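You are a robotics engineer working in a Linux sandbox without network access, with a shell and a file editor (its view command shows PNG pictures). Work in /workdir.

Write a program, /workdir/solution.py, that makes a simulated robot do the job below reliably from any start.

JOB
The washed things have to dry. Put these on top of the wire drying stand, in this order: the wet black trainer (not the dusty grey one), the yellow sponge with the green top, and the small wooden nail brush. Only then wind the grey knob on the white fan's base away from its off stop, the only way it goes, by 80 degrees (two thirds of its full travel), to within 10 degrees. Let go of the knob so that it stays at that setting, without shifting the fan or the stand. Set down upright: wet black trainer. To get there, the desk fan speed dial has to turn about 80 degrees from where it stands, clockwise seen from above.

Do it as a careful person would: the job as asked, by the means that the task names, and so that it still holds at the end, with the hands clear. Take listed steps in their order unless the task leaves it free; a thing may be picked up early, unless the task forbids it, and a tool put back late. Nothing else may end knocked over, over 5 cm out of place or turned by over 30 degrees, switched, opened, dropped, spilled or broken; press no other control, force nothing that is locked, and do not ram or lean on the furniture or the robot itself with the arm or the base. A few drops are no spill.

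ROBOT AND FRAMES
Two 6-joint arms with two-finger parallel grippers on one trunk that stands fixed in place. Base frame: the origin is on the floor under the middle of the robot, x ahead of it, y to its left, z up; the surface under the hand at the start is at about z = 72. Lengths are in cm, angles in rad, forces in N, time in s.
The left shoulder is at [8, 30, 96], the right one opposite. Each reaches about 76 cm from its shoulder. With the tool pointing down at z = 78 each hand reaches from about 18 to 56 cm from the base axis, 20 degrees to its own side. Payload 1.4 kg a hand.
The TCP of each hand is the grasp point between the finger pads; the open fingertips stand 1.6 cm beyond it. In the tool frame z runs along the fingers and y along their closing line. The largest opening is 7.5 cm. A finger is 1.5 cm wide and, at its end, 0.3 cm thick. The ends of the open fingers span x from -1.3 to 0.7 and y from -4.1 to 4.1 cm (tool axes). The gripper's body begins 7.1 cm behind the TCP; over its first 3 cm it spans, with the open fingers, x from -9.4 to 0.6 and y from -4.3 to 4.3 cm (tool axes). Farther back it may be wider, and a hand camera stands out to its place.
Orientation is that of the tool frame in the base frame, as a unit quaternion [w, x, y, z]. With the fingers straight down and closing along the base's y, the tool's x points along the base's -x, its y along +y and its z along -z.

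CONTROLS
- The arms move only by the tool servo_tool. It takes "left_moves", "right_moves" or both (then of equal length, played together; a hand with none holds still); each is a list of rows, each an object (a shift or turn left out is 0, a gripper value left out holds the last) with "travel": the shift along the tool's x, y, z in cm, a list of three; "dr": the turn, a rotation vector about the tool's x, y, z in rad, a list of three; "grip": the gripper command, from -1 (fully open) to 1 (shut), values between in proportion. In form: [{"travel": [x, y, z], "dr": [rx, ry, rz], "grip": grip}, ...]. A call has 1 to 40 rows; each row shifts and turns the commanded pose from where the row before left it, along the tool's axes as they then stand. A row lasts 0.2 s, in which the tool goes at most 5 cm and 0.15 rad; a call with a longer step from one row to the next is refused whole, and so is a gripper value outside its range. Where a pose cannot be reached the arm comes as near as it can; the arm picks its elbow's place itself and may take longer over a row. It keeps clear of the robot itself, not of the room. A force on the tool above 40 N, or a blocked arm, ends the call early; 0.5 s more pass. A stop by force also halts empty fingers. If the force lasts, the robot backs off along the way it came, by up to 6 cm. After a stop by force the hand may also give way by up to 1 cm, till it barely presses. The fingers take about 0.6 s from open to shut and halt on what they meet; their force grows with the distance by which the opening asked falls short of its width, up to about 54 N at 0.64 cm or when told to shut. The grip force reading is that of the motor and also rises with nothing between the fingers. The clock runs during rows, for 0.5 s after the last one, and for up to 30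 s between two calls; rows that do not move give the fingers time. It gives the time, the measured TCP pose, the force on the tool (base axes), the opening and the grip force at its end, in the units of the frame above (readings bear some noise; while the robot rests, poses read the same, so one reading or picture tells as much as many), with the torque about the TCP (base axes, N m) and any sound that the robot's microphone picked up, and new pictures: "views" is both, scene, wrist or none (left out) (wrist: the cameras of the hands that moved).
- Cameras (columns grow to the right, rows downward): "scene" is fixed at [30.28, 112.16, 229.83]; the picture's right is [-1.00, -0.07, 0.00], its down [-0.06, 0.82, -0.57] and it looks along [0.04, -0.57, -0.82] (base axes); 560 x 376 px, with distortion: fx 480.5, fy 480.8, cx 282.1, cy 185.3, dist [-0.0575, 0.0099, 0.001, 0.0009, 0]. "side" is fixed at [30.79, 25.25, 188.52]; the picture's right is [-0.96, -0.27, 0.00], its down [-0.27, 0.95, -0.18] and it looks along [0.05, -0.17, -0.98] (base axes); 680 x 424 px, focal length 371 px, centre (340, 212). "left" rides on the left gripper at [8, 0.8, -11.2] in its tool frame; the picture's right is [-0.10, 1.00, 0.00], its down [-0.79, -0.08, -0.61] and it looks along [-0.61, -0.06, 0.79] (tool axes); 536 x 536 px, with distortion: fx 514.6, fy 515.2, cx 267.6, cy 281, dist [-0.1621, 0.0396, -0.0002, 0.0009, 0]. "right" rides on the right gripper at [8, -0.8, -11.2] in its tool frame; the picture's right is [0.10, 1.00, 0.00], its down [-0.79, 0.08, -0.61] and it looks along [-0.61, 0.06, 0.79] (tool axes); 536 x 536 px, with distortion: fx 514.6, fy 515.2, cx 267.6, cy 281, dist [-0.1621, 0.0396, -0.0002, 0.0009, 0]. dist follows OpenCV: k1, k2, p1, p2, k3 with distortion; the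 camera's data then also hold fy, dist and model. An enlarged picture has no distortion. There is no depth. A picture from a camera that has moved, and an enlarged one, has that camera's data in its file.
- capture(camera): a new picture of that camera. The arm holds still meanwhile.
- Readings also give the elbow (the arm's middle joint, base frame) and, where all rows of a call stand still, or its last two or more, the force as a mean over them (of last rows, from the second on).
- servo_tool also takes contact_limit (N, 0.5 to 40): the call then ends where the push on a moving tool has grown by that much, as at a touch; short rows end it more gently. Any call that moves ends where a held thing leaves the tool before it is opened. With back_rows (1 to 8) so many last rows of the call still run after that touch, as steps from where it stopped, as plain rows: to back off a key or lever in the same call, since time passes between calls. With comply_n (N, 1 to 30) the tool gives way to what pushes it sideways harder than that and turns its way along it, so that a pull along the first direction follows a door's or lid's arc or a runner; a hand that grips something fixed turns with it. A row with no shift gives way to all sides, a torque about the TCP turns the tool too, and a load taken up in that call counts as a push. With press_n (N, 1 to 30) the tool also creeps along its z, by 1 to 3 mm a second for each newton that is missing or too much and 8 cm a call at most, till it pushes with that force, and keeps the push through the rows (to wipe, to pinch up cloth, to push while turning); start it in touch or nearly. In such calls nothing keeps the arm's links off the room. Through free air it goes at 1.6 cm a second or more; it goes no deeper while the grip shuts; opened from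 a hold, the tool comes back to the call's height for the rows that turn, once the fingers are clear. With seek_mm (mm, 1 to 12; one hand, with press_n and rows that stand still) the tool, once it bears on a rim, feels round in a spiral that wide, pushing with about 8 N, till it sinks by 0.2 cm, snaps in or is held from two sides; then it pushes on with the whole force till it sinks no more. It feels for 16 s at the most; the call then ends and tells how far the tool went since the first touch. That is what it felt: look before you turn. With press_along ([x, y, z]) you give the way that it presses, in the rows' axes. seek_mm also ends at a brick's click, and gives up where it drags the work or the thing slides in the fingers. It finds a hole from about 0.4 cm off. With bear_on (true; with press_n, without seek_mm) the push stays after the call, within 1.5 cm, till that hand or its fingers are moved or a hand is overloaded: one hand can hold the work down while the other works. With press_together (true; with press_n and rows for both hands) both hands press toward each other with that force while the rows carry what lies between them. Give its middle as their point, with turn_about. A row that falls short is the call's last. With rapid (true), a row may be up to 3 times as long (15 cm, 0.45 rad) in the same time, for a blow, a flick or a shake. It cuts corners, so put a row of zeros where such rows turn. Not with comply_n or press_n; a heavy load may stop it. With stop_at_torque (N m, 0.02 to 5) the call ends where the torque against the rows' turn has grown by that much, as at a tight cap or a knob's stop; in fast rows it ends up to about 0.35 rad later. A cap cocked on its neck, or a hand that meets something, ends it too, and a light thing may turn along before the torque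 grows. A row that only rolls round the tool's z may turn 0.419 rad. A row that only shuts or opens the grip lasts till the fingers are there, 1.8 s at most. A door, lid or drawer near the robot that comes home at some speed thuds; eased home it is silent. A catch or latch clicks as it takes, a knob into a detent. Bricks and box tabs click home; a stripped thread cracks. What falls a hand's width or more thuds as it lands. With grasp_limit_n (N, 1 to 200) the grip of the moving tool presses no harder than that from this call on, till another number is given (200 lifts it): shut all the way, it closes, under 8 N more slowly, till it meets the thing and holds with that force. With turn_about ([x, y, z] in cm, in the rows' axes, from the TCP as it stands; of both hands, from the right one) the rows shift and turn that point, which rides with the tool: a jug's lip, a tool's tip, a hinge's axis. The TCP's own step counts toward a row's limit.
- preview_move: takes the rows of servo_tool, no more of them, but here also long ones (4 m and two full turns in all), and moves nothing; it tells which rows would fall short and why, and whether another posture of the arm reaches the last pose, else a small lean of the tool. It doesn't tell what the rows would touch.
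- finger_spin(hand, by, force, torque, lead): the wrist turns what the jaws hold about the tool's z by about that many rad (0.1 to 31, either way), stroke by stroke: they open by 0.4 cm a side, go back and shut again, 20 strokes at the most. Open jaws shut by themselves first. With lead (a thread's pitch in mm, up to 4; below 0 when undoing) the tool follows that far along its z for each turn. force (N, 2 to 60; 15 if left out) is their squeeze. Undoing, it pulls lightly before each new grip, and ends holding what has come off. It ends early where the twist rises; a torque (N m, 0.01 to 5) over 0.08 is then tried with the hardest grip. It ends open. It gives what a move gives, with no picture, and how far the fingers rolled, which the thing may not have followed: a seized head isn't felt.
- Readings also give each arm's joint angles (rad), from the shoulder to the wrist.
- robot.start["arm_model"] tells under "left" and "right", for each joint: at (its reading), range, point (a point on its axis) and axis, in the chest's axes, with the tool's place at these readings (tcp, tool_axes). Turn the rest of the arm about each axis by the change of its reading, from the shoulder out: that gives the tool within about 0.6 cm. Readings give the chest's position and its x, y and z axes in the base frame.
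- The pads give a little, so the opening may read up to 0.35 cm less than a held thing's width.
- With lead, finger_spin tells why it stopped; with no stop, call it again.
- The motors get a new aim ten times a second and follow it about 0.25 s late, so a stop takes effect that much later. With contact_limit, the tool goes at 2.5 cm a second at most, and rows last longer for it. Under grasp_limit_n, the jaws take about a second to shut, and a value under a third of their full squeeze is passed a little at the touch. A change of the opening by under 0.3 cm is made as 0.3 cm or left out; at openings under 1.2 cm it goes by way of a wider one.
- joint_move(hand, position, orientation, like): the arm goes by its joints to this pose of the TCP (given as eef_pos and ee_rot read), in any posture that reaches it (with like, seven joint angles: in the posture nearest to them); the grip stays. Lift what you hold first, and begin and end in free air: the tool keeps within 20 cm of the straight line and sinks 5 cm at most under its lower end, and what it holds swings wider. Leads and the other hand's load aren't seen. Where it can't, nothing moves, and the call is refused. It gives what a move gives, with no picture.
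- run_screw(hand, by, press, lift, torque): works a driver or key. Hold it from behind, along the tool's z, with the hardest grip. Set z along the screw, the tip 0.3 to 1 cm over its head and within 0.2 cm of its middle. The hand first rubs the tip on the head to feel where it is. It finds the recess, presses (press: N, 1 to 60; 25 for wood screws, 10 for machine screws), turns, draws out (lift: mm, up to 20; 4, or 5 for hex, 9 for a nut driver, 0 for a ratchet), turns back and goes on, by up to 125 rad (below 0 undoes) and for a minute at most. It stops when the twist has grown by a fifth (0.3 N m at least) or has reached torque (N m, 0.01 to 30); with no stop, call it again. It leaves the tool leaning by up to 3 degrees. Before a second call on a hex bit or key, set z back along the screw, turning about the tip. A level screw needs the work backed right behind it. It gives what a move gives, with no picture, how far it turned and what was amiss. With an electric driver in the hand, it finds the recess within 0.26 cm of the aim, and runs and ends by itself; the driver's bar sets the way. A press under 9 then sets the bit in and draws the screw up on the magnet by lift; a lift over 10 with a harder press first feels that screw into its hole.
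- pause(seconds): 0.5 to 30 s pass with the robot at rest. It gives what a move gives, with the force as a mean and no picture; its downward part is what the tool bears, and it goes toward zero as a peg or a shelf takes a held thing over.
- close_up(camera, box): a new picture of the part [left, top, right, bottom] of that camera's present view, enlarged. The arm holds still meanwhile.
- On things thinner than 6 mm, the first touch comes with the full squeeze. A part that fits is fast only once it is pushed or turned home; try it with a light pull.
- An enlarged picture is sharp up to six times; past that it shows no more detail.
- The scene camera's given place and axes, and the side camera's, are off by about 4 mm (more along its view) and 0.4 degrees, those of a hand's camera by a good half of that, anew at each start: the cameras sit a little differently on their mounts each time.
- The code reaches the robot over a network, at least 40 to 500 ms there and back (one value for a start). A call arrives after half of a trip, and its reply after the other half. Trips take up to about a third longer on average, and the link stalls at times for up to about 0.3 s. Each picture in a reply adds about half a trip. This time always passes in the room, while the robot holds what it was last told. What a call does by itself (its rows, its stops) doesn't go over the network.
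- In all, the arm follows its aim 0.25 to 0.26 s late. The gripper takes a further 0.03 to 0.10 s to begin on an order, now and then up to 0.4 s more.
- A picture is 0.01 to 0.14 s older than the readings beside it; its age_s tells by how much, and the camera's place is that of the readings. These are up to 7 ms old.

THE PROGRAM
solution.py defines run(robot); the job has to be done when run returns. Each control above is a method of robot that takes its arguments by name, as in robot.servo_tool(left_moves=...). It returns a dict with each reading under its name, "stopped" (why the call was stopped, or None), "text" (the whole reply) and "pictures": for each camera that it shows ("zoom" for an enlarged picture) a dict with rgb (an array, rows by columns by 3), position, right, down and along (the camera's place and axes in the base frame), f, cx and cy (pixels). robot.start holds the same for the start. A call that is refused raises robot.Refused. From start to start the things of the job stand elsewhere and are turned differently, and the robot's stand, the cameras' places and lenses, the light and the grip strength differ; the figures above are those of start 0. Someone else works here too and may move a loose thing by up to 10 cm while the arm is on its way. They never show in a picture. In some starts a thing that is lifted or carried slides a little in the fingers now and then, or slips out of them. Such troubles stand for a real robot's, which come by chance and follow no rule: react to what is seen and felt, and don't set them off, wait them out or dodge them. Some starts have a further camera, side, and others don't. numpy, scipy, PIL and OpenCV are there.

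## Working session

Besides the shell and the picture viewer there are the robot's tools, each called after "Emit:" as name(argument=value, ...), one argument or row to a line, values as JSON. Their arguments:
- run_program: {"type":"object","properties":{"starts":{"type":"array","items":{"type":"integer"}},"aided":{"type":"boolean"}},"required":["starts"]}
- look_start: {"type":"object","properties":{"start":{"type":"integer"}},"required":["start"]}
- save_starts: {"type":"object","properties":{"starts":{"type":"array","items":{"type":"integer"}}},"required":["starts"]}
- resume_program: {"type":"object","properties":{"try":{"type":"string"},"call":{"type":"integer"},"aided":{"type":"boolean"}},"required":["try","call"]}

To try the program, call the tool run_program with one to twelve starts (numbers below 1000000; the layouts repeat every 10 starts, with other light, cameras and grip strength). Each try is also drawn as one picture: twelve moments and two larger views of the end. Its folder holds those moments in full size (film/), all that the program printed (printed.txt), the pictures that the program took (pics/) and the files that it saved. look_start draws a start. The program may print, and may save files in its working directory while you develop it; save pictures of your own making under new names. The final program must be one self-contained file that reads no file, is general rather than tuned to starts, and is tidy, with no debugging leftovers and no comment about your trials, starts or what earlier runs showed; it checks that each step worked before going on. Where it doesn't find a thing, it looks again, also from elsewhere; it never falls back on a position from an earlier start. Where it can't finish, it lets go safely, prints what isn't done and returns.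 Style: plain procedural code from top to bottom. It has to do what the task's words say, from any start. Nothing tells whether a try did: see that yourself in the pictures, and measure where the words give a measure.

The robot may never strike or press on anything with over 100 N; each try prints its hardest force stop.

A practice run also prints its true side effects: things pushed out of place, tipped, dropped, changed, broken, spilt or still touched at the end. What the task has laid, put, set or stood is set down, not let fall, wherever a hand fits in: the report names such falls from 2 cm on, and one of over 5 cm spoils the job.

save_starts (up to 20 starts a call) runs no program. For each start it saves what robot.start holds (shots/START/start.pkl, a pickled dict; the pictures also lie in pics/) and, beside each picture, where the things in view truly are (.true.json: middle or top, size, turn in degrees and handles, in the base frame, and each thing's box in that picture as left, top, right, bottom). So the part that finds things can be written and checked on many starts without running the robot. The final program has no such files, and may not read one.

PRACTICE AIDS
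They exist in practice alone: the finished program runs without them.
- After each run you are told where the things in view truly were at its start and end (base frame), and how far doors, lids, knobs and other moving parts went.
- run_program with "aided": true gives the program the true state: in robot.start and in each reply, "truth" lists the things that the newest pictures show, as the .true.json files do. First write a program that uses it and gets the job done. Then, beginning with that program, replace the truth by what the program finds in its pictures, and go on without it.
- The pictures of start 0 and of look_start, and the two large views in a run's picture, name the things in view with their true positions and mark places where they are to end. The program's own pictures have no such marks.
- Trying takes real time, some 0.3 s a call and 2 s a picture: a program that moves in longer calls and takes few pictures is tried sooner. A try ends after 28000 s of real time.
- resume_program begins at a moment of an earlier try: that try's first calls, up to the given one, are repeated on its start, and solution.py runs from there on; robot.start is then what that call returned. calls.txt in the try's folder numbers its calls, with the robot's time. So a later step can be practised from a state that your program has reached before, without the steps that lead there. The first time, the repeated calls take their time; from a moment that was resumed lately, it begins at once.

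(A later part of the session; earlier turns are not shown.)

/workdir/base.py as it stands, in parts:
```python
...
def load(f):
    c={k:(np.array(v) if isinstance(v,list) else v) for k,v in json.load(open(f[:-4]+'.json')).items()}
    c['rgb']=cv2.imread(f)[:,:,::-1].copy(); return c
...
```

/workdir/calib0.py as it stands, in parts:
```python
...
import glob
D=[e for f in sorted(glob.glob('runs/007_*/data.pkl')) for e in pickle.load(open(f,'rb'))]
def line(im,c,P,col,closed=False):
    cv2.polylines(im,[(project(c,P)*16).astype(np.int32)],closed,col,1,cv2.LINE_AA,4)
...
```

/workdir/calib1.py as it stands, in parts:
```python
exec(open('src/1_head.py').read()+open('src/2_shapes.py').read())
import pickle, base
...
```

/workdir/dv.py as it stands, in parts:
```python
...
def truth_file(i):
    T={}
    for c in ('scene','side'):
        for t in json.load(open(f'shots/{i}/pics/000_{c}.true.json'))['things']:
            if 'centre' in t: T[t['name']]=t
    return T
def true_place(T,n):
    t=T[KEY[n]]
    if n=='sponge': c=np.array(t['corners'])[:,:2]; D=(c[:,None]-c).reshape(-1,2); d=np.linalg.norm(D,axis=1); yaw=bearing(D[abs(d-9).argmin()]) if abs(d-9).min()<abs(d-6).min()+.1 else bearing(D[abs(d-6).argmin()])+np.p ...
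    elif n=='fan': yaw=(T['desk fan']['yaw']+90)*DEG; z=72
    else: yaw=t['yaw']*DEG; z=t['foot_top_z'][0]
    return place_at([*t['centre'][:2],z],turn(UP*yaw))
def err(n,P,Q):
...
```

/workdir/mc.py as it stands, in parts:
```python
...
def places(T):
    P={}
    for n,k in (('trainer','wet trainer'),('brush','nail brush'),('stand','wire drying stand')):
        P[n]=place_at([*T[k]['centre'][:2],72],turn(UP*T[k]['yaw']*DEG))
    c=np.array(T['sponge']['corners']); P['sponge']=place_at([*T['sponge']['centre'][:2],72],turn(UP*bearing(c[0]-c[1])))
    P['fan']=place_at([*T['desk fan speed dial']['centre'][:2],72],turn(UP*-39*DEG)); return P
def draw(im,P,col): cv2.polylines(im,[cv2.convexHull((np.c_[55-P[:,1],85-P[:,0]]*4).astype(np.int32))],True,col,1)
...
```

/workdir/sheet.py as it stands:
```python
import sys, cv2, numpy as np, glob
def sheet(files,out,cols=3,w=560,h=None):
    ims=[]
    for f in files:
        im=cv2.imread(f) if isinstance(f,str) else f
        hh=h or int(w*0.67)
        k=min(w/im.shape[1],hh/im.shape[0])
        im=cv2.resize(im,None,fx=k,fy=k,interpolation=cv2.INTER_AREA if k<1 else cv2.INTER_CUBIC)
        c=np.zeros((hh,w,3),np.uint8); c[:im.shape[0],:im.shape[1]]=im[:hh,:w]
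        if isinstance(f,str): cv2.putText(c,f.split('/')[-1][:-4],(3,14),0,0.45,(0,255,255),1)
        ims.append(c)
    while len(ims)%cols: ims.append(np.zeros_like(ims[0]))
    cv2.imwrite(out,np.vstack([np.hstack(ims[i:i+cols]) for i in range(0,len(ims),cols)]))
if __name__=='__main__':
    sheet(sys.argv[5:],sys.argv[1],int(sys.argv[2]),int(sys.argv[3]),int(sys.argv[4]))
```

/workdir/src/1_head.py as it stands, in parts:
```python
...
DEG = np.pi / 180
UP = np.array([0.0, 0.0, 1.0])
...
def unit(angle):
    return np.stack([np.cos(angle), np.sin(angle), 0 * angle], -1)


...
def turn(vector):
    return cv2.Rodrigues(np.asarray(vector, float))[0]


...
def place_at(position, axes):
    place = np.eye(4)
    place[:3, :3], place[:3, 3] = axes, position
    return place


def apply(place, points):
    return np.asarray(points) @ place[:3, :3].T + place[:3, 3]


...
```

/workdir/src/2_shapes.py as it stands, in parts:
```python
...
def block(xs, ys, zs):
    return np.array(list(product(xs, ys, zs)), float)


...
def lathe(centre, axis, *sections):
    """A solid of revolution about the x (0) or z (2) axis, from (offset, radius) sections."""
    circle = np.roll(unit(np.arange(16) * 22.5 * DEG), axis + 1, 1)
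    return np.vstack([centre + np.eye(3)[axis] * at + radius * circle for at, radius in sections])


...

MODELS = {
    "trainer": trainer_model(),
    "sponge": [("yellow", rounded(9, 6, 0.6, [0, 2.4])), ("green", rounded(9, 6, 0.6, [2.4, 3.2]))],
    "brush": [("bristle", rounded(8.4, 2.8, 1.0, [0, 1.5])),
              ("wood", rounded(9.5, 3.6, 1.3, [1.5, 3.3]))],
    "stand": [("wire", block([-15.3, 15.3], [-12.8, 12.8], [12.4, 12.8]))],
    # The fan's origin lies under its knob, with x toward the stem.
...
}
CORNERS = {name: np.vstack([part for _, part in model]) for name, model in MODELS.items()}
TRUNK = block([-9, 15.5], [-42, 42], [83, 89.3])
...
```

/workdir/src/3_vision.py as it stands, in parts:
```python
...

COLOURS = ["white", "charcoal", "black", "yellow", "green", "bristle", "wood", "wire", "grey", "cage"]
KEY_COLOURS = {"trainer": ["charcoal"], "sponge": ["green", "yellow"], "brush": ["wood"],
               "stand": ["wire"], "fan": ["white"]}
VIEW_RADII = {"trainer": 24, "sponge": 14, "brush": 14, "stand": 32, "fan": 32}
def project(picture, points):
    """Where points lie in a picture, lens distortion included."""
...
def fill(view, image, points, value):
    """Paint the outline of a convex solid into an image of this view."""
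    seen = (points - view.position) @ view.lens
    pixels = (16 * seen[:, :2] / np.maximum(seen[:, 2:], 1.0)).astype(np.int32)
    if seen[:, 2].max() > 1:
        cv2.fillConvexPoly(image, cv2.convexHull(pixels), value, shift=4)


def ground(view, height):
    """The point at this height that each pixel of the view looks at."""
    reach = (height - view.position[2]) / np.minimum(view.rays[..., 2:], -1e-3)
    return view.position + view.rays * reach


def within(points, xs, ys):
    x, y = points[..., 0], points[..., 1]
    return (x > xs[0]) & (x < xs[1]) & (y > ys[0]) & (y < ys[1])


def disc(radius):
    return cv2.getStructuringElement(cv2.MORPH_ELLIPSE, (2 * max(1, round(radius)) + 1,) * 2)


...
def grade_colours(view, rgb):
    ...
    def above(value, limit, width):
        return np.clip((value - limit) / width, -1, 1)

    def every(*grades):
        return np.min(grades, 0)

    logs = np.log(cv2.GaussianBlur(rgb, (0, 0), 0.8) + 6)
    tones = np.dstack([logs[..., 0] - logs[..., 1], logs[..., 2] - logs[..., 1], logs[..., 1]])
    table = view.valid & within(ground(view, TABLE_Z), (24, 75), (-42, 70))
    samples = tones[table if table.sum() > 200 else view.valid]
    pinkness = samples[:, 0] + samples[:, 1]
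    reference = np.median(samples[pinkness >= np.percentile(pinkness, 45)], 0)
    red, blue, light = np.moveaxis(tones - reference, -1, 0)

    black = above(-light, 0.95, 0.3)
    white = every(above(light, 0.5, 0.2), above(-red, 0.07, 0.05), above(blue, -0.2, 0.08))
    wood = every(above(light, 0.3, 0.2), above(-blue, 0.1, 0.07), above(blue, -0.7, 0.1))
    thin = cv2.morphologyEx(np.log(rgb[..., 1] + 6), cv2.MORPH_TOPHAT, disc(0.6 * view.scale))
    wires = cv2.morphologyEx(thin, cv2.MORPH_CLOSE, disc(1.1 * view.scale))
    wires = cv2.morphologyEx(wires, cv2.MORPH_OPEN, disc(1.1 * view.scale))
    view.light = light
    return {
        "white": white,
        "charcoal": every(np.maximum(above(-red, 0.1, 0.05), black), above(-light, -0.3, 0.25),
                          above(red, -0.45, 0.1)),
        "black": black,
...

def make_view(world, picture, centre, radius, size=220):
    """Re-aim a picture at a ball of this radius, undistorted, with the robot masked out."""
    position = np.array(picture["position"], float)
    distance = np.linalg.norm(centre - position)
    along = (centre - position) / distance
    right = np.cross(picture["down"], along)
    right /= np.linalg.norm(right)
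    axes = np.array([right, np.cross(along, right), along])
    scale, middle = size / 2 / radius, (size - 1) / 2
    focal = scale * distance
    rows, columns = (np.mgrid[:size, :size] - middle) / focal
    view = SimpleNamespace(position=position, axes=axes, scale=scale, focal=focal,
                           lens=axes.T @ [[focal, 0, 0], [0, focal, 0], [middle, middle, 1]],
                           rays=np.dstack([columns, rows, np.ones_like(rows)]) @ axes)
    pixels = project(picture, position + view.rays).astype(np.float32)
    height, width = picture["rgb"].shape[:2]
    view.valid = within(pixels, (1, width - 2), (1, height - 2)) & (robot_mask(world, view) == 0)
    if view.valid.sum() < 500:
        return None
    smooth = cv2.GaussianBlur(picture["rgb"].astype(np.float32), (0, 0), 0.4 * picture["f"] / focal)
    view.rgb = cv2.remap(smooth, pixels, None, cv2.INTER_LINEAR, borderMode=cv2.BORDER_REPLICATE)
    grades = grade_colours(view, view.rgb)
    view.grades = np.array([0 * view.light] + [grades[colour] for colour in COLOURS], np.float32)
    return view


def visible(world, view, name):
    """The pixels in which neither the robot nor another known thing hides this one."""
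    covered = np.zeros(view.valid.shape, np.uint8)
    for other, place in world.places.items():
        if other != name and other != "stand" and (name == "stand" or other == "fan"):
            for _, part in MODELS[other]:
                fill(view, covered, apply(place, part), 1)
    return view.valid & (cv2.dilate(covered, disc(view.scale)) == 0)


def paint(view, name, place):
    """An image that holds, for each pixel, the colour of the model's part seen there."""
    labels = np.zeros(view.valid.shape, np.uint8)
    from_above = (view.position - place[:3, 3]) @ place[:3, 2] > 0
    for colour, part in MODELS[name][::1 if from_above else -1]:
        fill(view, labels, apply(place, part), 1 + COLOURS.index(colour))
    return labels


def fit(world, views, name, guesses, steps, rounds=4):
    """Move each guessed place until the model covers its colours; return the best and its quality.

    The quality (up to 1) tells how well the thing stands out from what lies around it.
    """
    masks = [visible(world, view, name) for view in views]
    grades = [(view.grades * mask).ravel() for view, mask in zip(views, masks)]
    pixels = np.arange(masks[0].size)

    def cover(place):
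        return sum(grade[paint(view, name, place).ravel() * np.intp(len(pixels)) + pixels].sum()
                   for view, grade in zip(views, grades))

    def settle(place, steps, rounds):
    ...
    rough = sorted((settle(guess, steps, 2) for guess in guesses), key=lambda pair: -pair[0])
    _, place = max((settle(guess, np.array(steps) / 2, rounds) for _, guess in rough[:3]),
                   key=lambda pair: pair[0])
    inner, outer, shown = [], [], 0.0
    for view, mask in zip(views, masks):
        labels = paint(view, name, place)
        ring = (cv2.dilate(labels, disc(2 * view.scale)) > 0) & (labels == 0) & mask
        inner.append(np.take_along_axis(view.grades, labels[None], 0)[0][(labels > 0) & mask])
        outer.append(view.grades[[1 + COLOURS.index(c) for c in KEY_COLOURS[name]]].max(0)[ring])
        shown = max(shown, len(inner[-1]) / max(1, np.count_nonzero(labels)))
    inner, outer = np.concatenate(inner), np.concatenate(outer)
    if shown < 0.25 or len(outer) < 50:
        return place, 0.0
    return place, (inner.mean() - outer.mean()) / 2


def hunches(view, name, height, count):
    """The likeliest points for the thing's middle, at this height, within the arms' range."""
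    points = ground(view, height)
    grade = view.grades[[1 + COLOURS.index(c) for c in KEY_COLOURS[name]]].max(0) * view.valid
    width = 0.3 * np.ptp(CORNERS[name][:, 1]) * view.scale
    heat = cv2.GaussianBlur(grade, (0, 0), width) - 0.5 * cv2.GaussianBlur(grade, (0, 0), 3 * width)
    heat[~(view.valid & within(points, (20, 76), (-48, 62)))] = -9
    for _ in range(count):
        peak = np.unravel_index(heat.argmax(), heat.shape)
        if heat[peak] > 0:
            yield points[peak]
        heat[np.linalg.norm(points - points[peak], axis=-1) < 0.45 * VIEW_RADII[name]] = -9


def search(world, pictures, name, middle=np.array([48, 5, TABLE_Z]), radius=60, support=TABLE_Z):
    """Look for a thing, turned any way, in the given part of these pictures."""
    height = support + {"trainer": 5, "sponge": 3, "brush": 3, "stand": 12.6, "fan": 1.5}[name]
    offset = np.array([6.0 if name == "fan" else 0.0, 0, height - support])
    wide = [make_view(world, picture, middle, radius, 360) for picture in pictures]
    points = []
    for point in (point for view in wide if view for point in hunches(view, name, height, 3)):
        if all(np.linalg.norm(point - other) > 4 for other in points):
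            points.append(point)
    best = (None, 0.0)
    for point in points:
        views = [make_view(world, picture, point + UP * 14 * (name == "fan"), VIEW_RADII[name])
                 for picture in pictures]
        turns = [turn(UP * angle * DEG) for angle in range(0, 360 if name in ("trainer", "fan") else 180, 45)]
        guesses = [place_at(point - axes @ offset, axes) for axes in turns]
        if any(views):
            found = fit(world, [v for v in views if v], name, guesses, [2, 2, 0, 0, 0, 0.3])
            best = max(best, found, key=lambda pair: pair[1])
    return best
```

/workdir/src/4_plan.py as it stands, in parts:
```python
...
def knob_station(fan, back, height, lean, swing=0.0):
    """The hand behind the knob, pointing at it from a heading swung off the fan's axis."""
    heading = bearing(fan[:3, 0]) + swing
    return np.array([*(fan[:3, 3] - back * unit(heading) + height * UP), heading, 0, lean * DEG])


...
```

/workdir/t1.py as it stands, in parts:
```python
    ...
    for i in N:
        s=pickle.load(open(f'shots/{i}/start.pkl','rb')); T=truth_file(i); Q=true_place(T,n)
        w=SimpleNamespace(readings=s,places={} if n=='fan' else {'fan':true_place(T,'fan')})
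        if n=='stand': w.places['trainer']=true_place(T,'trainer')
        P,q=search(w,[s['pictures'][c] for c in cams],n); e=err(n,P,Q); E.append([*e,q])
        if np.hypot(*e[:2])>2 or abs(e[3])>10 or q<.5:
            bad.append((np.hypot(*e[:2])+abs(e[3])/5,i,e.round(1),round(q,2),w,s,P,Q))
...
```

View /workdir/v/a.png

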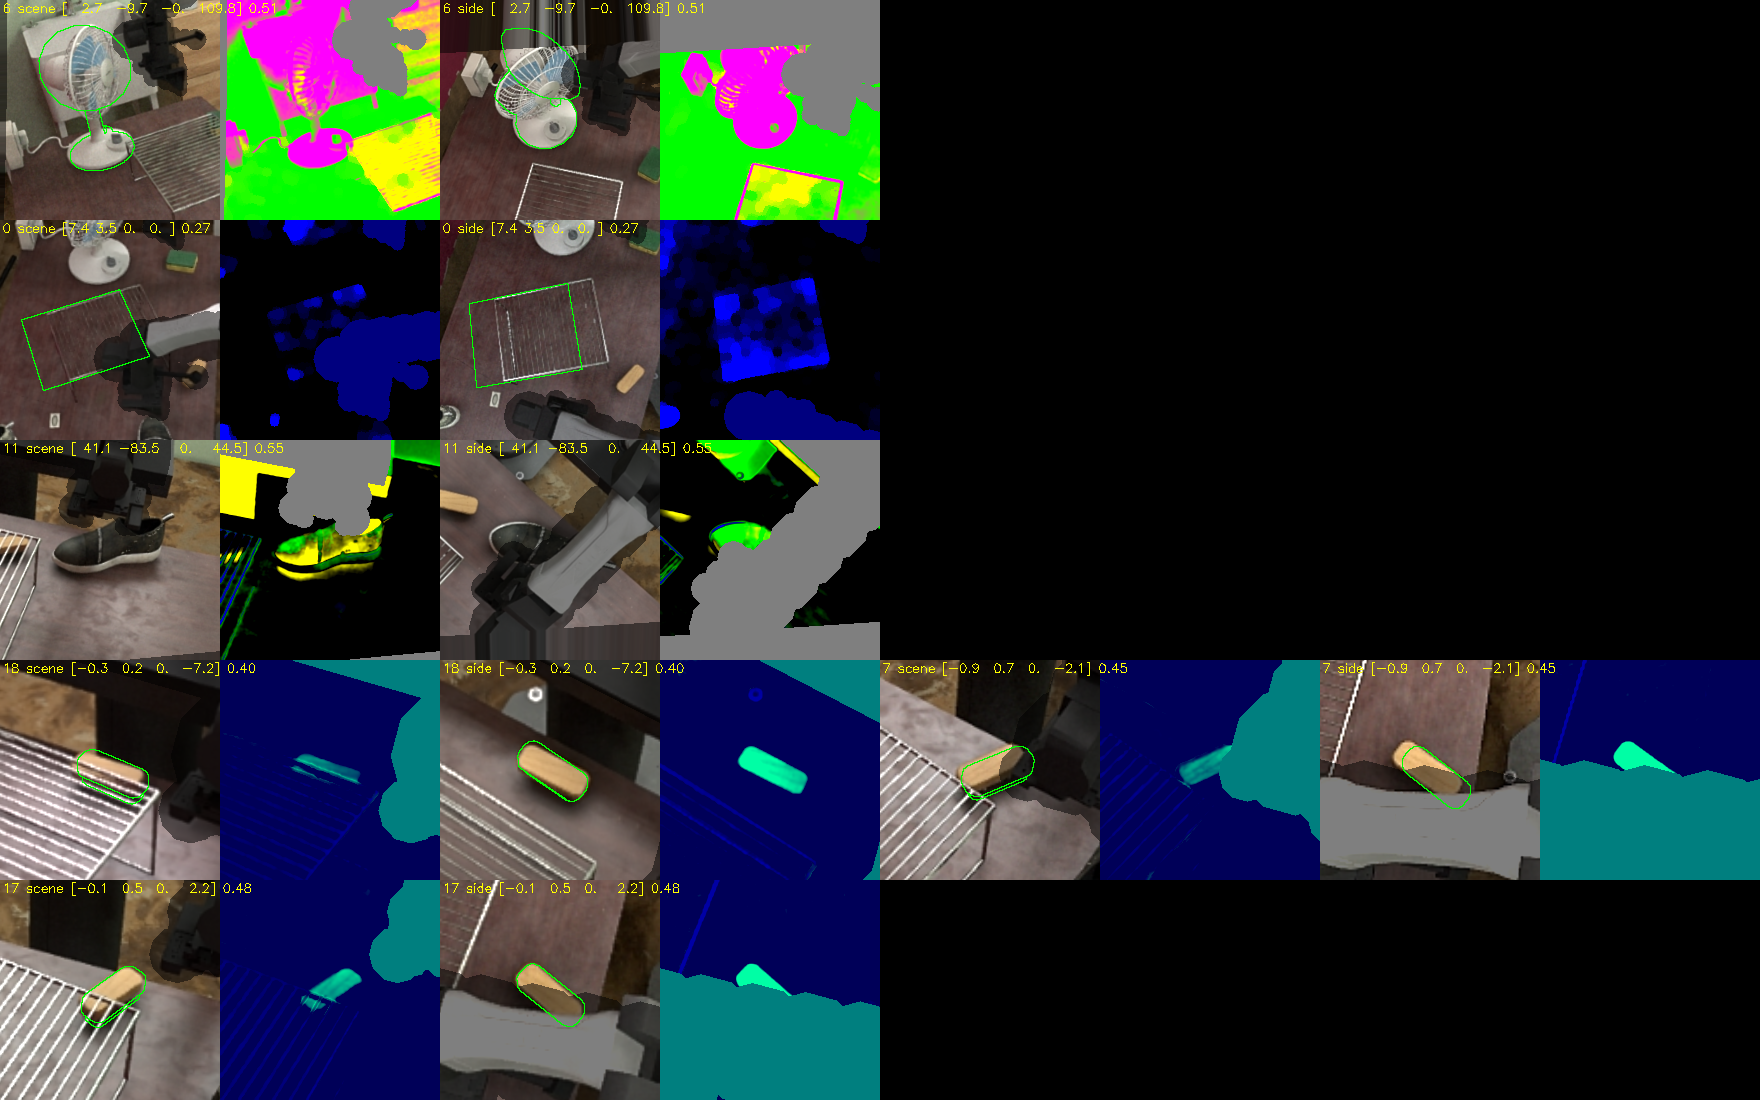

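```bash
cd /workdir && python3 - <<'E'
s=open('src/2_shapes.py').read()
a=s.index('    "stand": [("wire"'); b=s.index("CORNERS =")
s=s[:a]+'''    "stand": [("wires", block([-15.3, 15.3], [-12.8, 12.8], [12.6]))]
    + [("rod", block([x - 0.25, x + 0.25], [-12.8, 12.8], [12.4, 12.8])) for x in (-15, 15)]
    + [("rod", block([-15.3, 15.3], [y - 0.25, y + 0.25], [12.4, 12.8])) for y in (-12.5, 12.5)],
    "fan": [("white", lathe([0, 0, 0], 2, (0, 10), (1, 10), (3.6, 3))),
            ("white", lathe(KNOB, 2, (1, 3.3), (3.6, 3.3))),
            ("white", lathe([0.5, 0, 0], 2, (3, 2), (22, 2))),
            ("knob", lathe(KNOB, 2, (3.6, 1.55), (5.0, 1.4))),
            ("white", lathe([0, 0, 26.5], 0, (2, 5.5), (8, 5.3), (11.5, 4))),
            ("cage", lathe([0, 0, 26.5], 0, (-7.5, 5), (-6, 11), (-3.15, 13.4), (1.5, 8)))],
}
'''+s[b:]
s=s.replace("MODELS = {","KNOB = np.array([-6.0, 0, 0])  # The fan faces along its own -x; the knob is at the front.\nMODELS = {")
open('src/2_shapes.py','w').write(s)

s=open('src/3_vision.py').read()
s=s.replace('''COLOURS = ["white", "charcoal", "black", "yellow", "green", "bristle", "wood", "wire", "grey", "cage"]''','''COLOURS = ["table", "white", "charcoal", "black", "yellow", "green", "bristle", "wood", "wires",
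           "rod", "knob", "cage"]''').replace('"stand": ["wire"]','"stand": ["wires"]')
a=s.index("    thin = cv2.morph"); b=s.index("def make_view")
s=s[:a]+'''    sharp = np.log(rgb[..., 1] + 6)
    thin = cv2.morphologyEx(sharp, cv2.MORPH_TOPHAT, disc(0.6 * view.scale))
    mesh = cv2.morphologyEx(thin, cv2.MORPH_CLOSE, disc(1.1 * view.scale))
    mesh = np.log(cv2.morphologyEx(mesh, cv2.MORPH_OPEN, disc(1.1 * view.scale)) + 0.02)
    wires = above(mesh - np.percentile(mesh[view.valid], 35), 0.5, 0.3)
    spot = cv2.morphologyEx(light, cv2.MORPH_BLACKHAT, disc(2.3 * view.scale))
    sky = cv2.dilate(every(above(-red, 0.3, 0.08), above(blue, 0.12, 0.06)), disc(1.5 * view.scale))
    view.light = light
    return {
        "table": every(above(blue, -0.18, 0.08), above(red, -0.15, 0.05), above(-red, -0.3, 0.1)),
        "white": white,
        "charcoal": every(np.maximum(above(-red, 0.1, 0.05), every(black, above(-red, 0.03, 0.05))),
                          above(-light, -0.3, 0.25), above(red, -0.45, 0.1)),
        "black": black,
        "yellow": every(above(-blue, 0.5, 0.2), above(-red, -0.15, 0.1)),
        "green": every(above(-red, 0.42, 0.12), above(-blue, 0.05, 0.1)),
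        "bristle": 0.3 * np.maximum(wood, white),
        "wood": wood,
        "wires": wires,
        "rod": wires + 3 * above(thin, 0.3, 0.3) + 2,
        "knob": 3 * above(spot, 0.3, 0.2) + 2,
        "cage": 0.5 * np.maximum(sky, 0.6 * wires),
    }


'''+s[b:]
s=s.replace('''        outer.append(view.grades[[1 + COLOURS.index(c) for c in KEY_COLOURS[name]]].max(0)[ring])
''','''        outer.append((grade_of(view, ["table"]) - grade_of(view, KEY_COLOURS[name]))[ring] / 2)
''').replace("(inner.mean() - outer.mean()) / 2","(inner.clip(-1, 1).mean() + outer.mean()) / 2")
s=s.replace("    grade = view.grades[[1 + COLOURS.index(c) for c in KEY_COLOURS[name]]].max(0) * view.valid\n","    grade = grade_of(view, KEY_COLOURS[name]) * view.valid\n")
s=s.replace("def visible(",'''def grade_of(view, colours):
    return view.grades[[1 + COLOURS.index(colour) for colour in colours]].max(0)


def visible(''')
s=s.replace('''    offset = np.array([6.0 if name == "fan" else 0.0, 0, height - support])\n''','')
s=s.replace('''        turns = [turn(UP * angle * DEG) for angle in range(0, 360 if name in ("trainer", "fan") else 180, 45)]
        guesses = [place_at(point - axes @ offset, axes) for axes in turns]
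''','''        angles = {"trainer": range(0, 360, 45), "fan": range(-120, 121, 20)}.get(name, range(0, 180, 45))
        guesses = [place_at([*point[:2], support], turn(UP * angle * DEG)) for angle in angles]
''')
open('src/3_vision.py','w').write(s)
s=open('src/4_plan.py').read()
s=s.replace("fan[:3, 3] - back","apply(fan, KNOB) - back")
open('src/4_plan.py','w').write(s)
s=open('dv.py').read()
s=s.replace("    return place_at([*t['centre'][:2],z],turn(UP*yaw))","    return place_at(np.array([*t['centre'][:2],z])+6*unit(yaw)*(n=='fan'),turn(UP*yaw))")
open('dv.py','w').write(s)
s=open('mc.py').read()
s=s.replace("place_at([*T['desk fan speed dial']['centre'][:2],72],","place_at(np.array([*T['desk fan speed dial']['centre'][:2],72])+6*unit(-39*DEG),")
open('mc.py','w').write(s)
E
(python3 t1.py fan,sponge,brush scene,side 0,40 > o1.txt 2>&1 & python3 t1.py stand,trainer scene,side 0,40 > o2.txt 2>&1; wait); cat o1.txt o2.txt; (python3 t1.py fan scene 0,40 > o1.txt 2>&1 & python3 t1.py stand scene 0,40 > o2.txt 2>&1; wait); cat o1.txt o2.txt
```

```text
fan ok 34 / 40 mean [-0.03 -0.16  0.   -2.78  0.43] sd [0.39 0.51 0.   2.72 0.05] qmin 0.26 1.8s
   16 [ -55.5   57.4    0.  -143.7] 0.36
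   31 [  -0.2   -0.     0.  -136.9] 0.37
   27 [   0.5   -1.5    0.  -125. ] 0.31
   9 [-1.00e-01  4.00e-01  0.00e+00  1.02e+02] 0.41
   11 [ -0.9  -0.9   0.  -13.1] 0.44
   32 [ -0.9  -1.4   0.  -11.1] 0.33
   5 [-1.   0.4  0.  -6.6] 0.38
   3 [-0.3 -0.8  0.  -6.6] 0.38
sponge ok 40 / 40 mean [ 0.01  0.03  0.   -0.31  0.59] sd [0.33 0.41 0.   2.01 0.15] qmin 0.22 0.7s
   11 [ 0.3 -0.3  0.   2.6] 0.43
   29 [-0.7  0.1  0.  -0.3] 0.22
   16 [-0.3  0.4  0.  -0.6] 0.41
   36 [ 0.2 -0.2  0.  -1.5] 0.45
   24 [-0.4  0.2  0.   0.6] 0.38
   9 [ 0.3  0.4  0.  -0.3] 0.33
   6 [ 0.1 -0.   0.  -1.8] 0.37
   19 [-0.2  0.   0.  -0.5] 0.31
brush ok 40 / 40 mean [-0.14  0.07  0.    0.12  0.59] sd [0.34 0.33 0.   1.85 0.13] qmin 0.3 0.7s
   18 [-0.3  0.2  0.  -7.2] 0.3
   7 [-0.9  0.7  0.  -2.1] 0.41
   39 [-0.8 -0.   0.  -1.7] 0.48
   17 [-0.1  0.5  0.   2.2] 0.39
   33 [-0.7 -0.3  0.  -0.1] 0.47
   38 [0.1 0.4 0.  1.1] 0.45
   22 [-0.2  0.1  0.   1.8] 0.47
   28 [-0.3  0.1  0.   1.1] 0.45
stand ok 40 / 40 mean [-0.09  0.12  0.    0.19  0.82] sd [0.28 0.32 0.   0.45 0.06] qmin 0.7 1.5s
trainer ok 37 / 40 mean [-0.22  0.1   0.   -0.15  0.62] sd [0.71 0.52 0.   1.94 0.09] qmin 0.39 1.7s
   30 [ 35.6 -91.4   0.  -91.1] 0.53
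   18 [ -18.9  -14.5    0.  -159.6] 0.61
   38 [-15.7  -3.5   0.  -55.5] 0.11
   11 [-1.8  0.8  0.   6.1] 0.39
   28 [-0.8  0.2  0.  -2. ] 0.47
   21 [-0.1  0.7  0.  -2.4] 0.45
   29 [-0.9  0.4  0.   0.9] 0.5
   24 [-0.6 -0.2  0.  -2.2] 0.45
fan ok 12 / 40 mean [-0.14  0.1   0.   -3.48  0.46] sd [0.64 0.72 0.   2.52 0.08] qmin 0.36 0.4s
   6 [99. 99. 99. 99.] 0.0
   7 [99. 99. 99. 99.] 0.0
   9 [99. 99. 99. 99.] 0.0
   10 [99. 99. 99. 99.] 0.0
   11 [99. 99. 99. 99.] 0.0
   12 [99. 99. 99. 99.] 0.0
   13 [99. 99. 99. 99.] 0.0
   14 [99. 99. 99. 99.] 0.0
stand ok 39 / 40 mean [-0.04 -0.09  0.    0.24  0.82] sd [0.59 0.63 0.   0.63 0.07] qmin 0.61 0.5s
   8 [ 2.7 -2.   0.  89.6] 0.88
```

```bash
cd /workdir && sed -i 's/width = 0.3 \* np.ptp(CORNERS\[name\]\[:, 1\]) \* view.scale/width = 0.17 * np.ptp(CORNERS[name][:, 1]) * view.scale/' src/3_vision.py && python3 t1.py fan scene 0,40 && python3 - <<'E'
import cv2,numpy as np
ims=[cv2.imread(f'v/{n}.png')[:220*k] for n,k in (('fan',2),('trainer',2),('sponge',1))]
cv2.imwrite('v/a.png',np.vstack(ims))
E
```

```text
fan ok 26 / 40 mean [-0.19 -0.32  0.   -4.63  0.45] sd [0.52 0.82 0.   2.41 0.09] qmin 0.16 0.5s
   21 [99. 99. 99. 99.] 0.0
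   31 [ -13.4   42.2    0.  -148.7] 0.4
   29 [ -20.5   38.9    0.  -132.2] 0.4
   16 [ -1.   -3.8   0.  -11.7] 0.43
   11 [ -1.7  -1.2   0.  -14.3] 0.47
   39 [ -0.7  -2.2   0.  -12.6] 0.5
   9 [ -0.8  -1.    0.  -14.7] 0.48
   32 [-1.5 -1.7  0.  -8.3] 0.34
```

View /workdir/v/a.png

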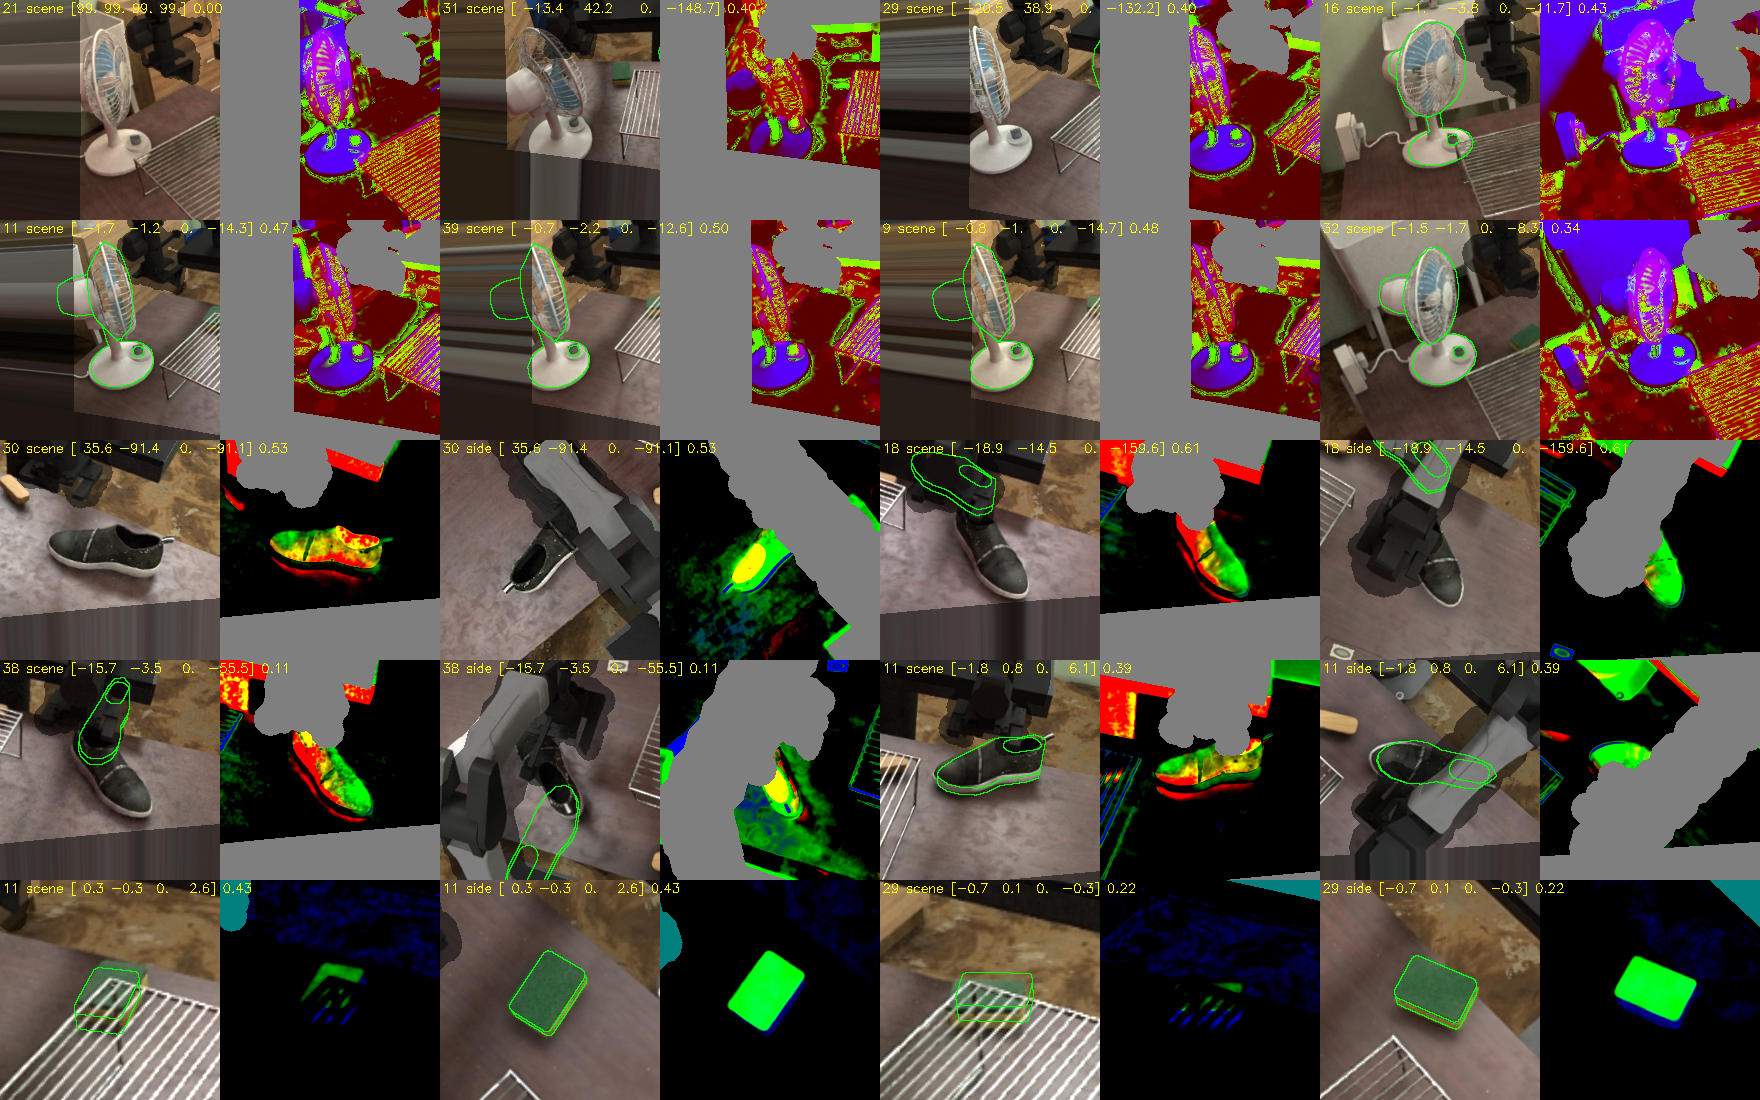

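```bash
cd /workdir && sed -i 's/    view.light = light/    view.light = light\n    view.tones = tones - reference #DEV\n    view.reference = reference #DEV/' src/3_vision.py && cat > t2.py <<'E'
exec(open('dv.py').read())
from scipy.optimize import minimize
items=[]
for i in range(40):
    s=pickle.load(open(f'shots/{i}/start.pkl','rb')); T=truth_file(i)
    for c in('scene','side','left','right'): items.append((s['pictures'][c],s,T,c))
for f in sorted(glob.glob('runs/007_*/data.pkl')):
    for e in pickle.load(open(f,'rb')):
        if e['tag'].startswith('w_') and 'zoom' not in e['tag']: items.append((e['pic'],e['r'],e['T'],'w'))
D={}
for pic,r,T,c in items:
    w=SimpleNamespace(readings=r,places={})
    for n in('trainer','brush','sponge'):
        try: Q=true_place(T,n); w.places={'stand':true_place(T,'stand')}
        except KeyError: continue
        uv=project(pic,Q[:3,3]+UP*3)
        if not within(uv,(20,pic['rgb'].shape[1]-20),(20,pic['rgb'].shape[0]-20)): continue
        v=make_view(w,pic,Q[:3,3]+UP*2,VIEW_RADII[n])
        if not v: continue
        P,q=fit(w,[v],n,[Q],[.5,.5,0,0,0,.03],2)
        if np.linalg.norm((P-Q)[:3,3])>2.5: P=Q
        L=paint(v,n,P); S=paint(v,'stand',w.places['stand']); ok=v.valid&(S==0)
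        for col in dict(MODELS[n]):
            m=(cv2.erode((L==1+COLOURS.index(col)).astype(np.uint8),disc(.4*v.scale))>0)&ok
            if m.sum()>60: D.setdefault(col,[]).append((v.tones[m][np.random.randint(m.sum(),size=200)],v.reference))
        m=(cv2.dilate(L,disc(5*v.scale))>0)&(cv2.dilate(L,disc(.8*v.scale))==0)&ok&(ground(v,72)[...,0]>33)
        if m.sum()>60: D.setdefault('table',[]).append((v.tones[m][np.random.randint(m.sum(),size=200)],v.reference))
pickle.dump(D,open('tones.pkl','wb'))
import itertools
im=np.zeros((500,1500,3),np.uint8)
cols={'table':(120,120,255),'charcoal':(255,255,0),'black':(255,0,0),'wood':(0,165,255),'green':(0,255,0),'yellow':(0,255,255),'bristle':(255,255,255)}
for k,col in cols.items():
    if k not in D: continue
    X=np.vstack([d[0] for d in D[k]]); print(k,len(D[k]),np.percentile(np.c_[X,X[:,0]+X[:,1]],[2,15,50,85,98],axis=0).T.round(2).tolist())
    X=X[np.random.randint(len(X),size=5000)]
    for j,(u,v) in enumerate([(X[:,0]*450+330,120-X[:,1]*450),(X[:,0]*450+330,220-X[:,2]*140),((X[:,0]+X[:,1])*450+380,220-X[:,2]*140)]):
        im[v.clip(0,499).astype(int),u.clip(0,499).astype(int)+500*j]=col
for j,(u,v) in enumerate([(330,120),(330,220),(380,220)]):
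    for d in range(-7,4): cv2.line(im,(500*j+u+45*d,490),(500*j+u+45*d,499 if d else 0),(90,90,90))
    cv2.line(im,(500*j,v),(500*j+499,v),(90,90,90))
cv2.imwrite('v/a.png',im)
print('ref',np.percentile([d[1] for d in D['table']],[2,15,50,85,98],axis=0).T.round(2).tolist())
E
python3 t2.py
```

```text
table 314 [[-0.16, -0.07, -0.02, 0.03, 0.09], [-0.06, -0.02, 0.0, 0.02, 0.04], [-0.57, -0.22, 0.01, 0.18, 0.42], [-0.15, -0.07, -0.02, 0.02, 0.07]]
charcoal 125 [[-0.37, -0.33, -0.18, -0.1, 0.04], [-0.16, -0.11, -0.07, -0.02, 0.02], [-1.51, -0.93, -0.42, 0.03, 0.39], [-0.46, -0.39, -0.26, -0.16, -0.03]]
black 89 [[-0.37, -0.3, -0.18, -0.09, 0.02], [-0.11, -0.03, 0.04, 0.08, 0.14], [-2.74, -2.46, -1.89, -1.3, -0.65], [-0.37, -0.26, -0.16, -0.05, 0.1]]
wood 88 [[-0.12, -0.04, 0.01, 0.1, 0.19], [-0.41, -0.33, -0.3, -0.25, 0.0], [-1.08, 0.2, 0.65, 0.83, 0.98], [-0.42, -0.35, -0.28, -0.17, -0.0]]
green 109 [[-0.86, -0.81, -0.71, -0.51, -0.2], [-0.42, -0.38, -0.34, -0.24, -0.11], [-0.21, -0.03, 0.15, 0.4, 0.52], [-1.26, -1.18, -1.05, -0.75, -0.37]]
yellow 46 [[-0.58, -0.19, -0.12, 0.01, 0.11], [-0.69, -0.64, -0.51, -0.4, -0.07], [-0.51, -0.14, 0.27, 0.57, 0.7], [-0.84, -0.72, -0.62, -0.51, -0.17]]
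ref [[0.08, 0.14, 0.22, 0.31, 0.37], [-0.15, -0.11, -0.07, -0.04, -0.01], [4.01, 4.12, 4.33, 4.6, 4.8]]
```

View /workdir/v/a.png

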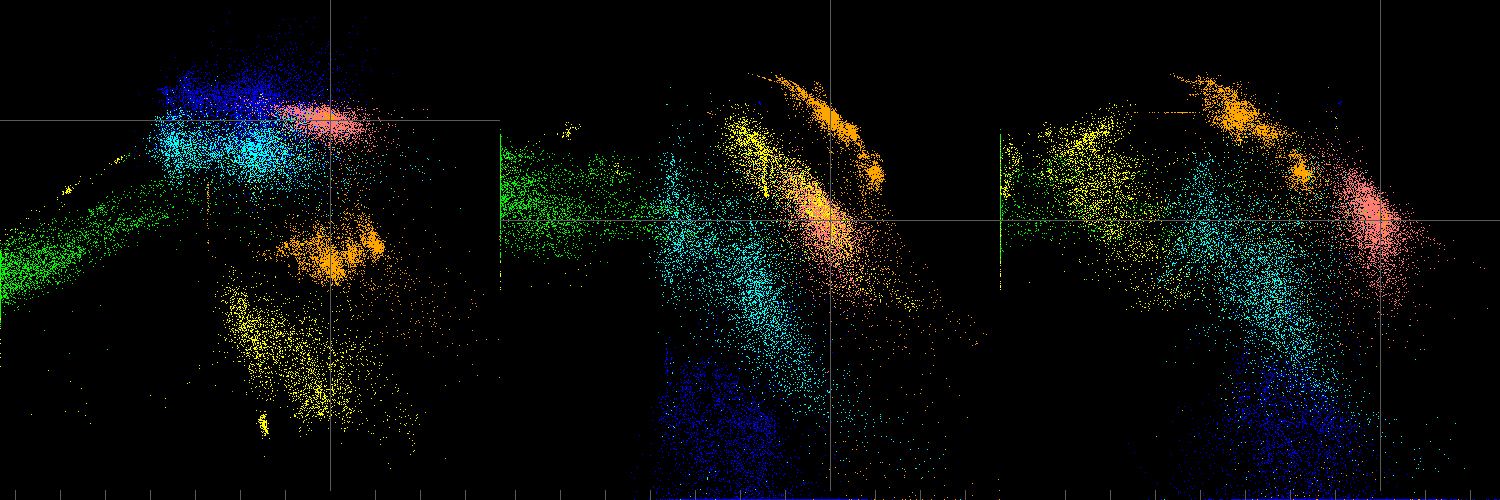

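```bash
cd /workdir && python3 - <<'E'
s=open('src/3_vision.py').read()
a=s.index("    black = above(-light"); b=s.index("    sharp = np.log")
s=s[:a]+'''    pink = red + blue + 0.08 * light
    white = every(above(light, 0.45, 0.2), above(-red, 0.05, 0.05), above(blue, -0.2, 0.08))
    wood = every(above(light, 0.15, 0.2), above(-blue - 0.1 * light.clip(0.7) + 0.2 * light.clip(0.7), 0.2, 0.07),
                 above(blue, -0.5, 0.1), above(red + 0.2 * light, -0.15, 0.08))
'''+s[b:]
s=s.replace("above(-blue - 0.1 * light.clip(0.7) + 0.2 * light.clip(0.7), 0.2, 0.07)","above(-blue, 0.13, 0.08)")
a=s.index('        "table": every('); b=s.index('        "bristle"')
s=s[:a]+'''        "table": every(above(pink, -0.17, 0.06), above(blue, -0.15, 0.07), above(-red, -0.25, 0.1)),
        "white": white,
        "charcoal": every(above(-pink, 0.17, 0.06), above(-light, -0.5, 0.15),
                          above(red, -0.46, 0.06), above(blue, -0.24, 0.06)),
        "black": above(-light, 1.15, 0.4),
        "yellow": every(above(-blue, 0.3, 0.12), above(-pink, 0.35, 0.12), above(red, -0.4, 0.1)),
        "green": every(above(-red, 0.36, 0.12), above(-blue, 0.12, 0.08)),
'''+s[b:]
s=s.replace('''        "knob": 3 * above(spot, 0.3, 0.2) + 2,
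        "cage": 0.5 * np.maximum(sky, 0.6 * wires),''','''        "knob": 3 * every(above(spot, 0.3, 0.2), above(light + spot, 0.5, 0.2)) + 2,
        "cage": 0.15 * (sky + 1) + 0.1 * np.maximum(wires, white),''')
a=s.index("def visible("); b=s.index("def paint(")
s=s[:a]+'''def visible(world, view, name, place):
    """The pixels in which neither the robot nor another known thing stands before this one."""
    covered = np.zeros(view.valid.shape, np.uint8)
    for other, where in world.places.items():
        if other == "stand":
            before = place[2, 3] < STAND_Z - 4
        else:
            nearer = (where - place)[:3, 3] @ (view.position - place[:3, 3]) > 0
            before = nearer or name == "stand"
        if before and other != name:
            for _, part in MODELS[other]:
                fill(view, covered, apply(where, part), 1)
    return view.valid & (cv2.dilate(covered, disc(0.6 * view.scale)) == 0)


'''+s[b:]
s=s.replace("visible(world, view, name) for view","visible(world, view, name, guesses[0]) for view")
s=s.replace('''    heat = cv2.GaussianBlur(grade, (0, 0), width) - 0.5 * cv2.GaussianBlur(grade, (0, 0), 3 * width)
''','''    around = (grade_of(view, ["table"]) - grade) * view.valid
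    heat = cv2.GaussianBlur(grade, (0, 0), width) + 0.4 * cv2.GaussianBlur(around, (0, 0), 3 * width)
''').replace("hunches(view, name, height, 3)","hunches(view, name, height, 4)")
s=s.replace('''    wide = [make_view(world, picture, middle, radius, 360) for picture in pictures]
''','''    wide = []
    for picture in pictures:
        distance = np.linalg.norm(picture["position"] - [48, 0, height])
        wide.append(make_view(world, picture, picture["position"] + distance * picture["along"],
                              distance * min(0.65, picture["cx"] / picture["f"]), 440))
''').replace("def search(world, pictures, name, middle=np.array([48, 5, TABLE_Z]), radius=60, support=TABLE_Z):","def search(world, pictures, name, support=TABLE_Z):")
open('src/3_vision.py','w').write(s)
s=open('t1.py').read()
s=s.replace("        P,q=search","        if n in('trainer','sponge','brush'): w.places['stand']=true_place(T,'stand')\n        P,q=search").replace("or q<.5:","or q<.42:")
open('t1.py','w').write(s)
E
(python3 t1.py fan,sponge,brush scene 0,40 > o1.txt 2>&1 & python3 t1.py stand,trainer scene 0,40 > o2.txt 2>&1; wait); cat o1.txt o2.txt;  (python3 t1.py fan,sponge,brush scene,side 0,40 > o1.txt 2>&1 & python3 t1.py stand,trainer scene,side 0,40 > o2.txt 2>&1; wait); cat o1.txt o2.txt
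```

```text
fan ok 30 / 40 mean [-0.15 -0.35  0.   -4.63  0.48] sd [0.63 0.8  0.   3.43 0.05] qmin 0.35 1.4s
   11 [15.4 47.2  0.  63.9] 0.47
   16 [  -0.5   -3.7    0.  -144.3] 0.48
   31 [ 10.4   2.6   0.  -86.8] 0.38
   39 [ 0.1 -1.7  0.  97.7] 0.5
   24 [ -0.6  -1.5   0.  -12.2] 0.48
   10 [ -0.7  -1.6   0.  -11.9] 0.49
   32 [-1.5 -1.5  0.  -8.5] 0.46
   6 [-0.6 -1.7  0.  -5.2] 0.35
sponge ok 30 / 40 mean [-0.01 -0.06  0.   -0.03  0.77] sd [0.62 0.72 0.   1.52 0.08] qmin 0.51 0.4s
   6 [99. 99. 99. 99.] 0.0
   9 [99. 99. 99. 99.] 0.0
   11 [99. 99. 99. 99.] 0.0
   19 [99. 99. 99. 99.] 0.0
   24 [99. 99. 99. 99.] 0.0
   29 [99. 99. 99. 99.] 0.0
   39 [99. 99. 99. 99.] 0.0
   16 [  1.   -2.4   0.  -82.3] 0.38
brush ok 21 / 40 mean [-0.37 -0.42  0.    0.24  0.53] sd [0.74 0.73 0.   4.03 0.12] qmin 0.3 0.6s
   1 [99. 99. 99. 99.] 0.0
   8 [99. 99. 99. 99.] 0.0
   9 [99. 99. 99. 99.] 0.0
   21 [99. 99. 99. 99.] 0.0
   29 [99. 99. 99. 99.] 0.0
   31 [99. 99. 99. 99.] 0.0
   39 [99. 99. 99. 99.] 0.0
   18 [  8.8 -54.8   0.   74.2] 0.16
stand ok 39 / 40 mean [-0.06 -0.04  0.    0.12  0.82] sd [0.6  0.64 0.   0.6  0.09] qmin 0.6 0.7s
   27 [-1.8  2.2  0.  88.6] 0.87
trainer ok 32 / 40 mean [-0.54 -0.12  0.    0.4   0.69] sd [0.77 0.65 0.   1.99 0.09] qmin 0.46 0.9s
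   39 [-25.5 -35.8   0.  -55.6] 0.59
   3 [ -1.6  -0.7   0.  178. ] 0.77
   18 [-17.8 -25.7   0.  -10.6] 0.61
   8 [ 1.3 -3.3  0.  43. ] 0.47
   28 [ -2.9   1.9   0.  -18.9] 0.51
   11 [-2.4  0.6  0.   6. ] 0.51
   31 [-1.7  1.6  0.   6.1] 0.55
   38 [ -1.4  -0.1   0.  -10.4] 0.53
fan ok 23 / 40 mean [ 0.14 -0.13  0.   -1.59  0.47] sd [0.33 0.57 0.   3.35 0.05] qmin 0.39 3.6s
   5 [-1.000e-01 -2.000e-01  0.000e+00 -1.669e+02] 0.45
   32 [   0.3   -1.1    0.  -151.2] 0.46
   6 [   0.    -1.1    0.  -147.3] 0.44
   26 [  -0.     0.2    0.  -150.8] 0.53
   7 [   0.3   -1.2    0.  -145.1] 0.45
   16 [  0.4   0.5   0.  136.2] 0.34
   3 [ -0.   -0.8   0.  135.1] 0.46
   0 [   1.7   -0.5    0.  -127.6] 0.4
sponge ok 40 / 40 mean [ 0.01  0.1   0.   -0.37  0.71] sd [0.34 0.43 0.   1.69 0.07] qmin 0.54 0.9s
brush ok 40 / 40 mean [-0.07  0.07  0.    0.66  0.7 ] sd [0.31 0.32 0.   1.07 0.1 ] qmin 0.47 1.1s
stand ok 40 / 40 mean [-0.08  0.11  0.    0.15  0.82] sd [0.29 0.33 0.   0.45 0.06] qmin 0.7 2.2s
trainer ok 39 / 40 mean [-0.17  0.03  0.   -0.1   0.69] sd [0.57 0.52 0.   1.82 0.07] qmin 0.55 2.2s
   11 [-2.1  0.6  0.   6.8] 0.55
```

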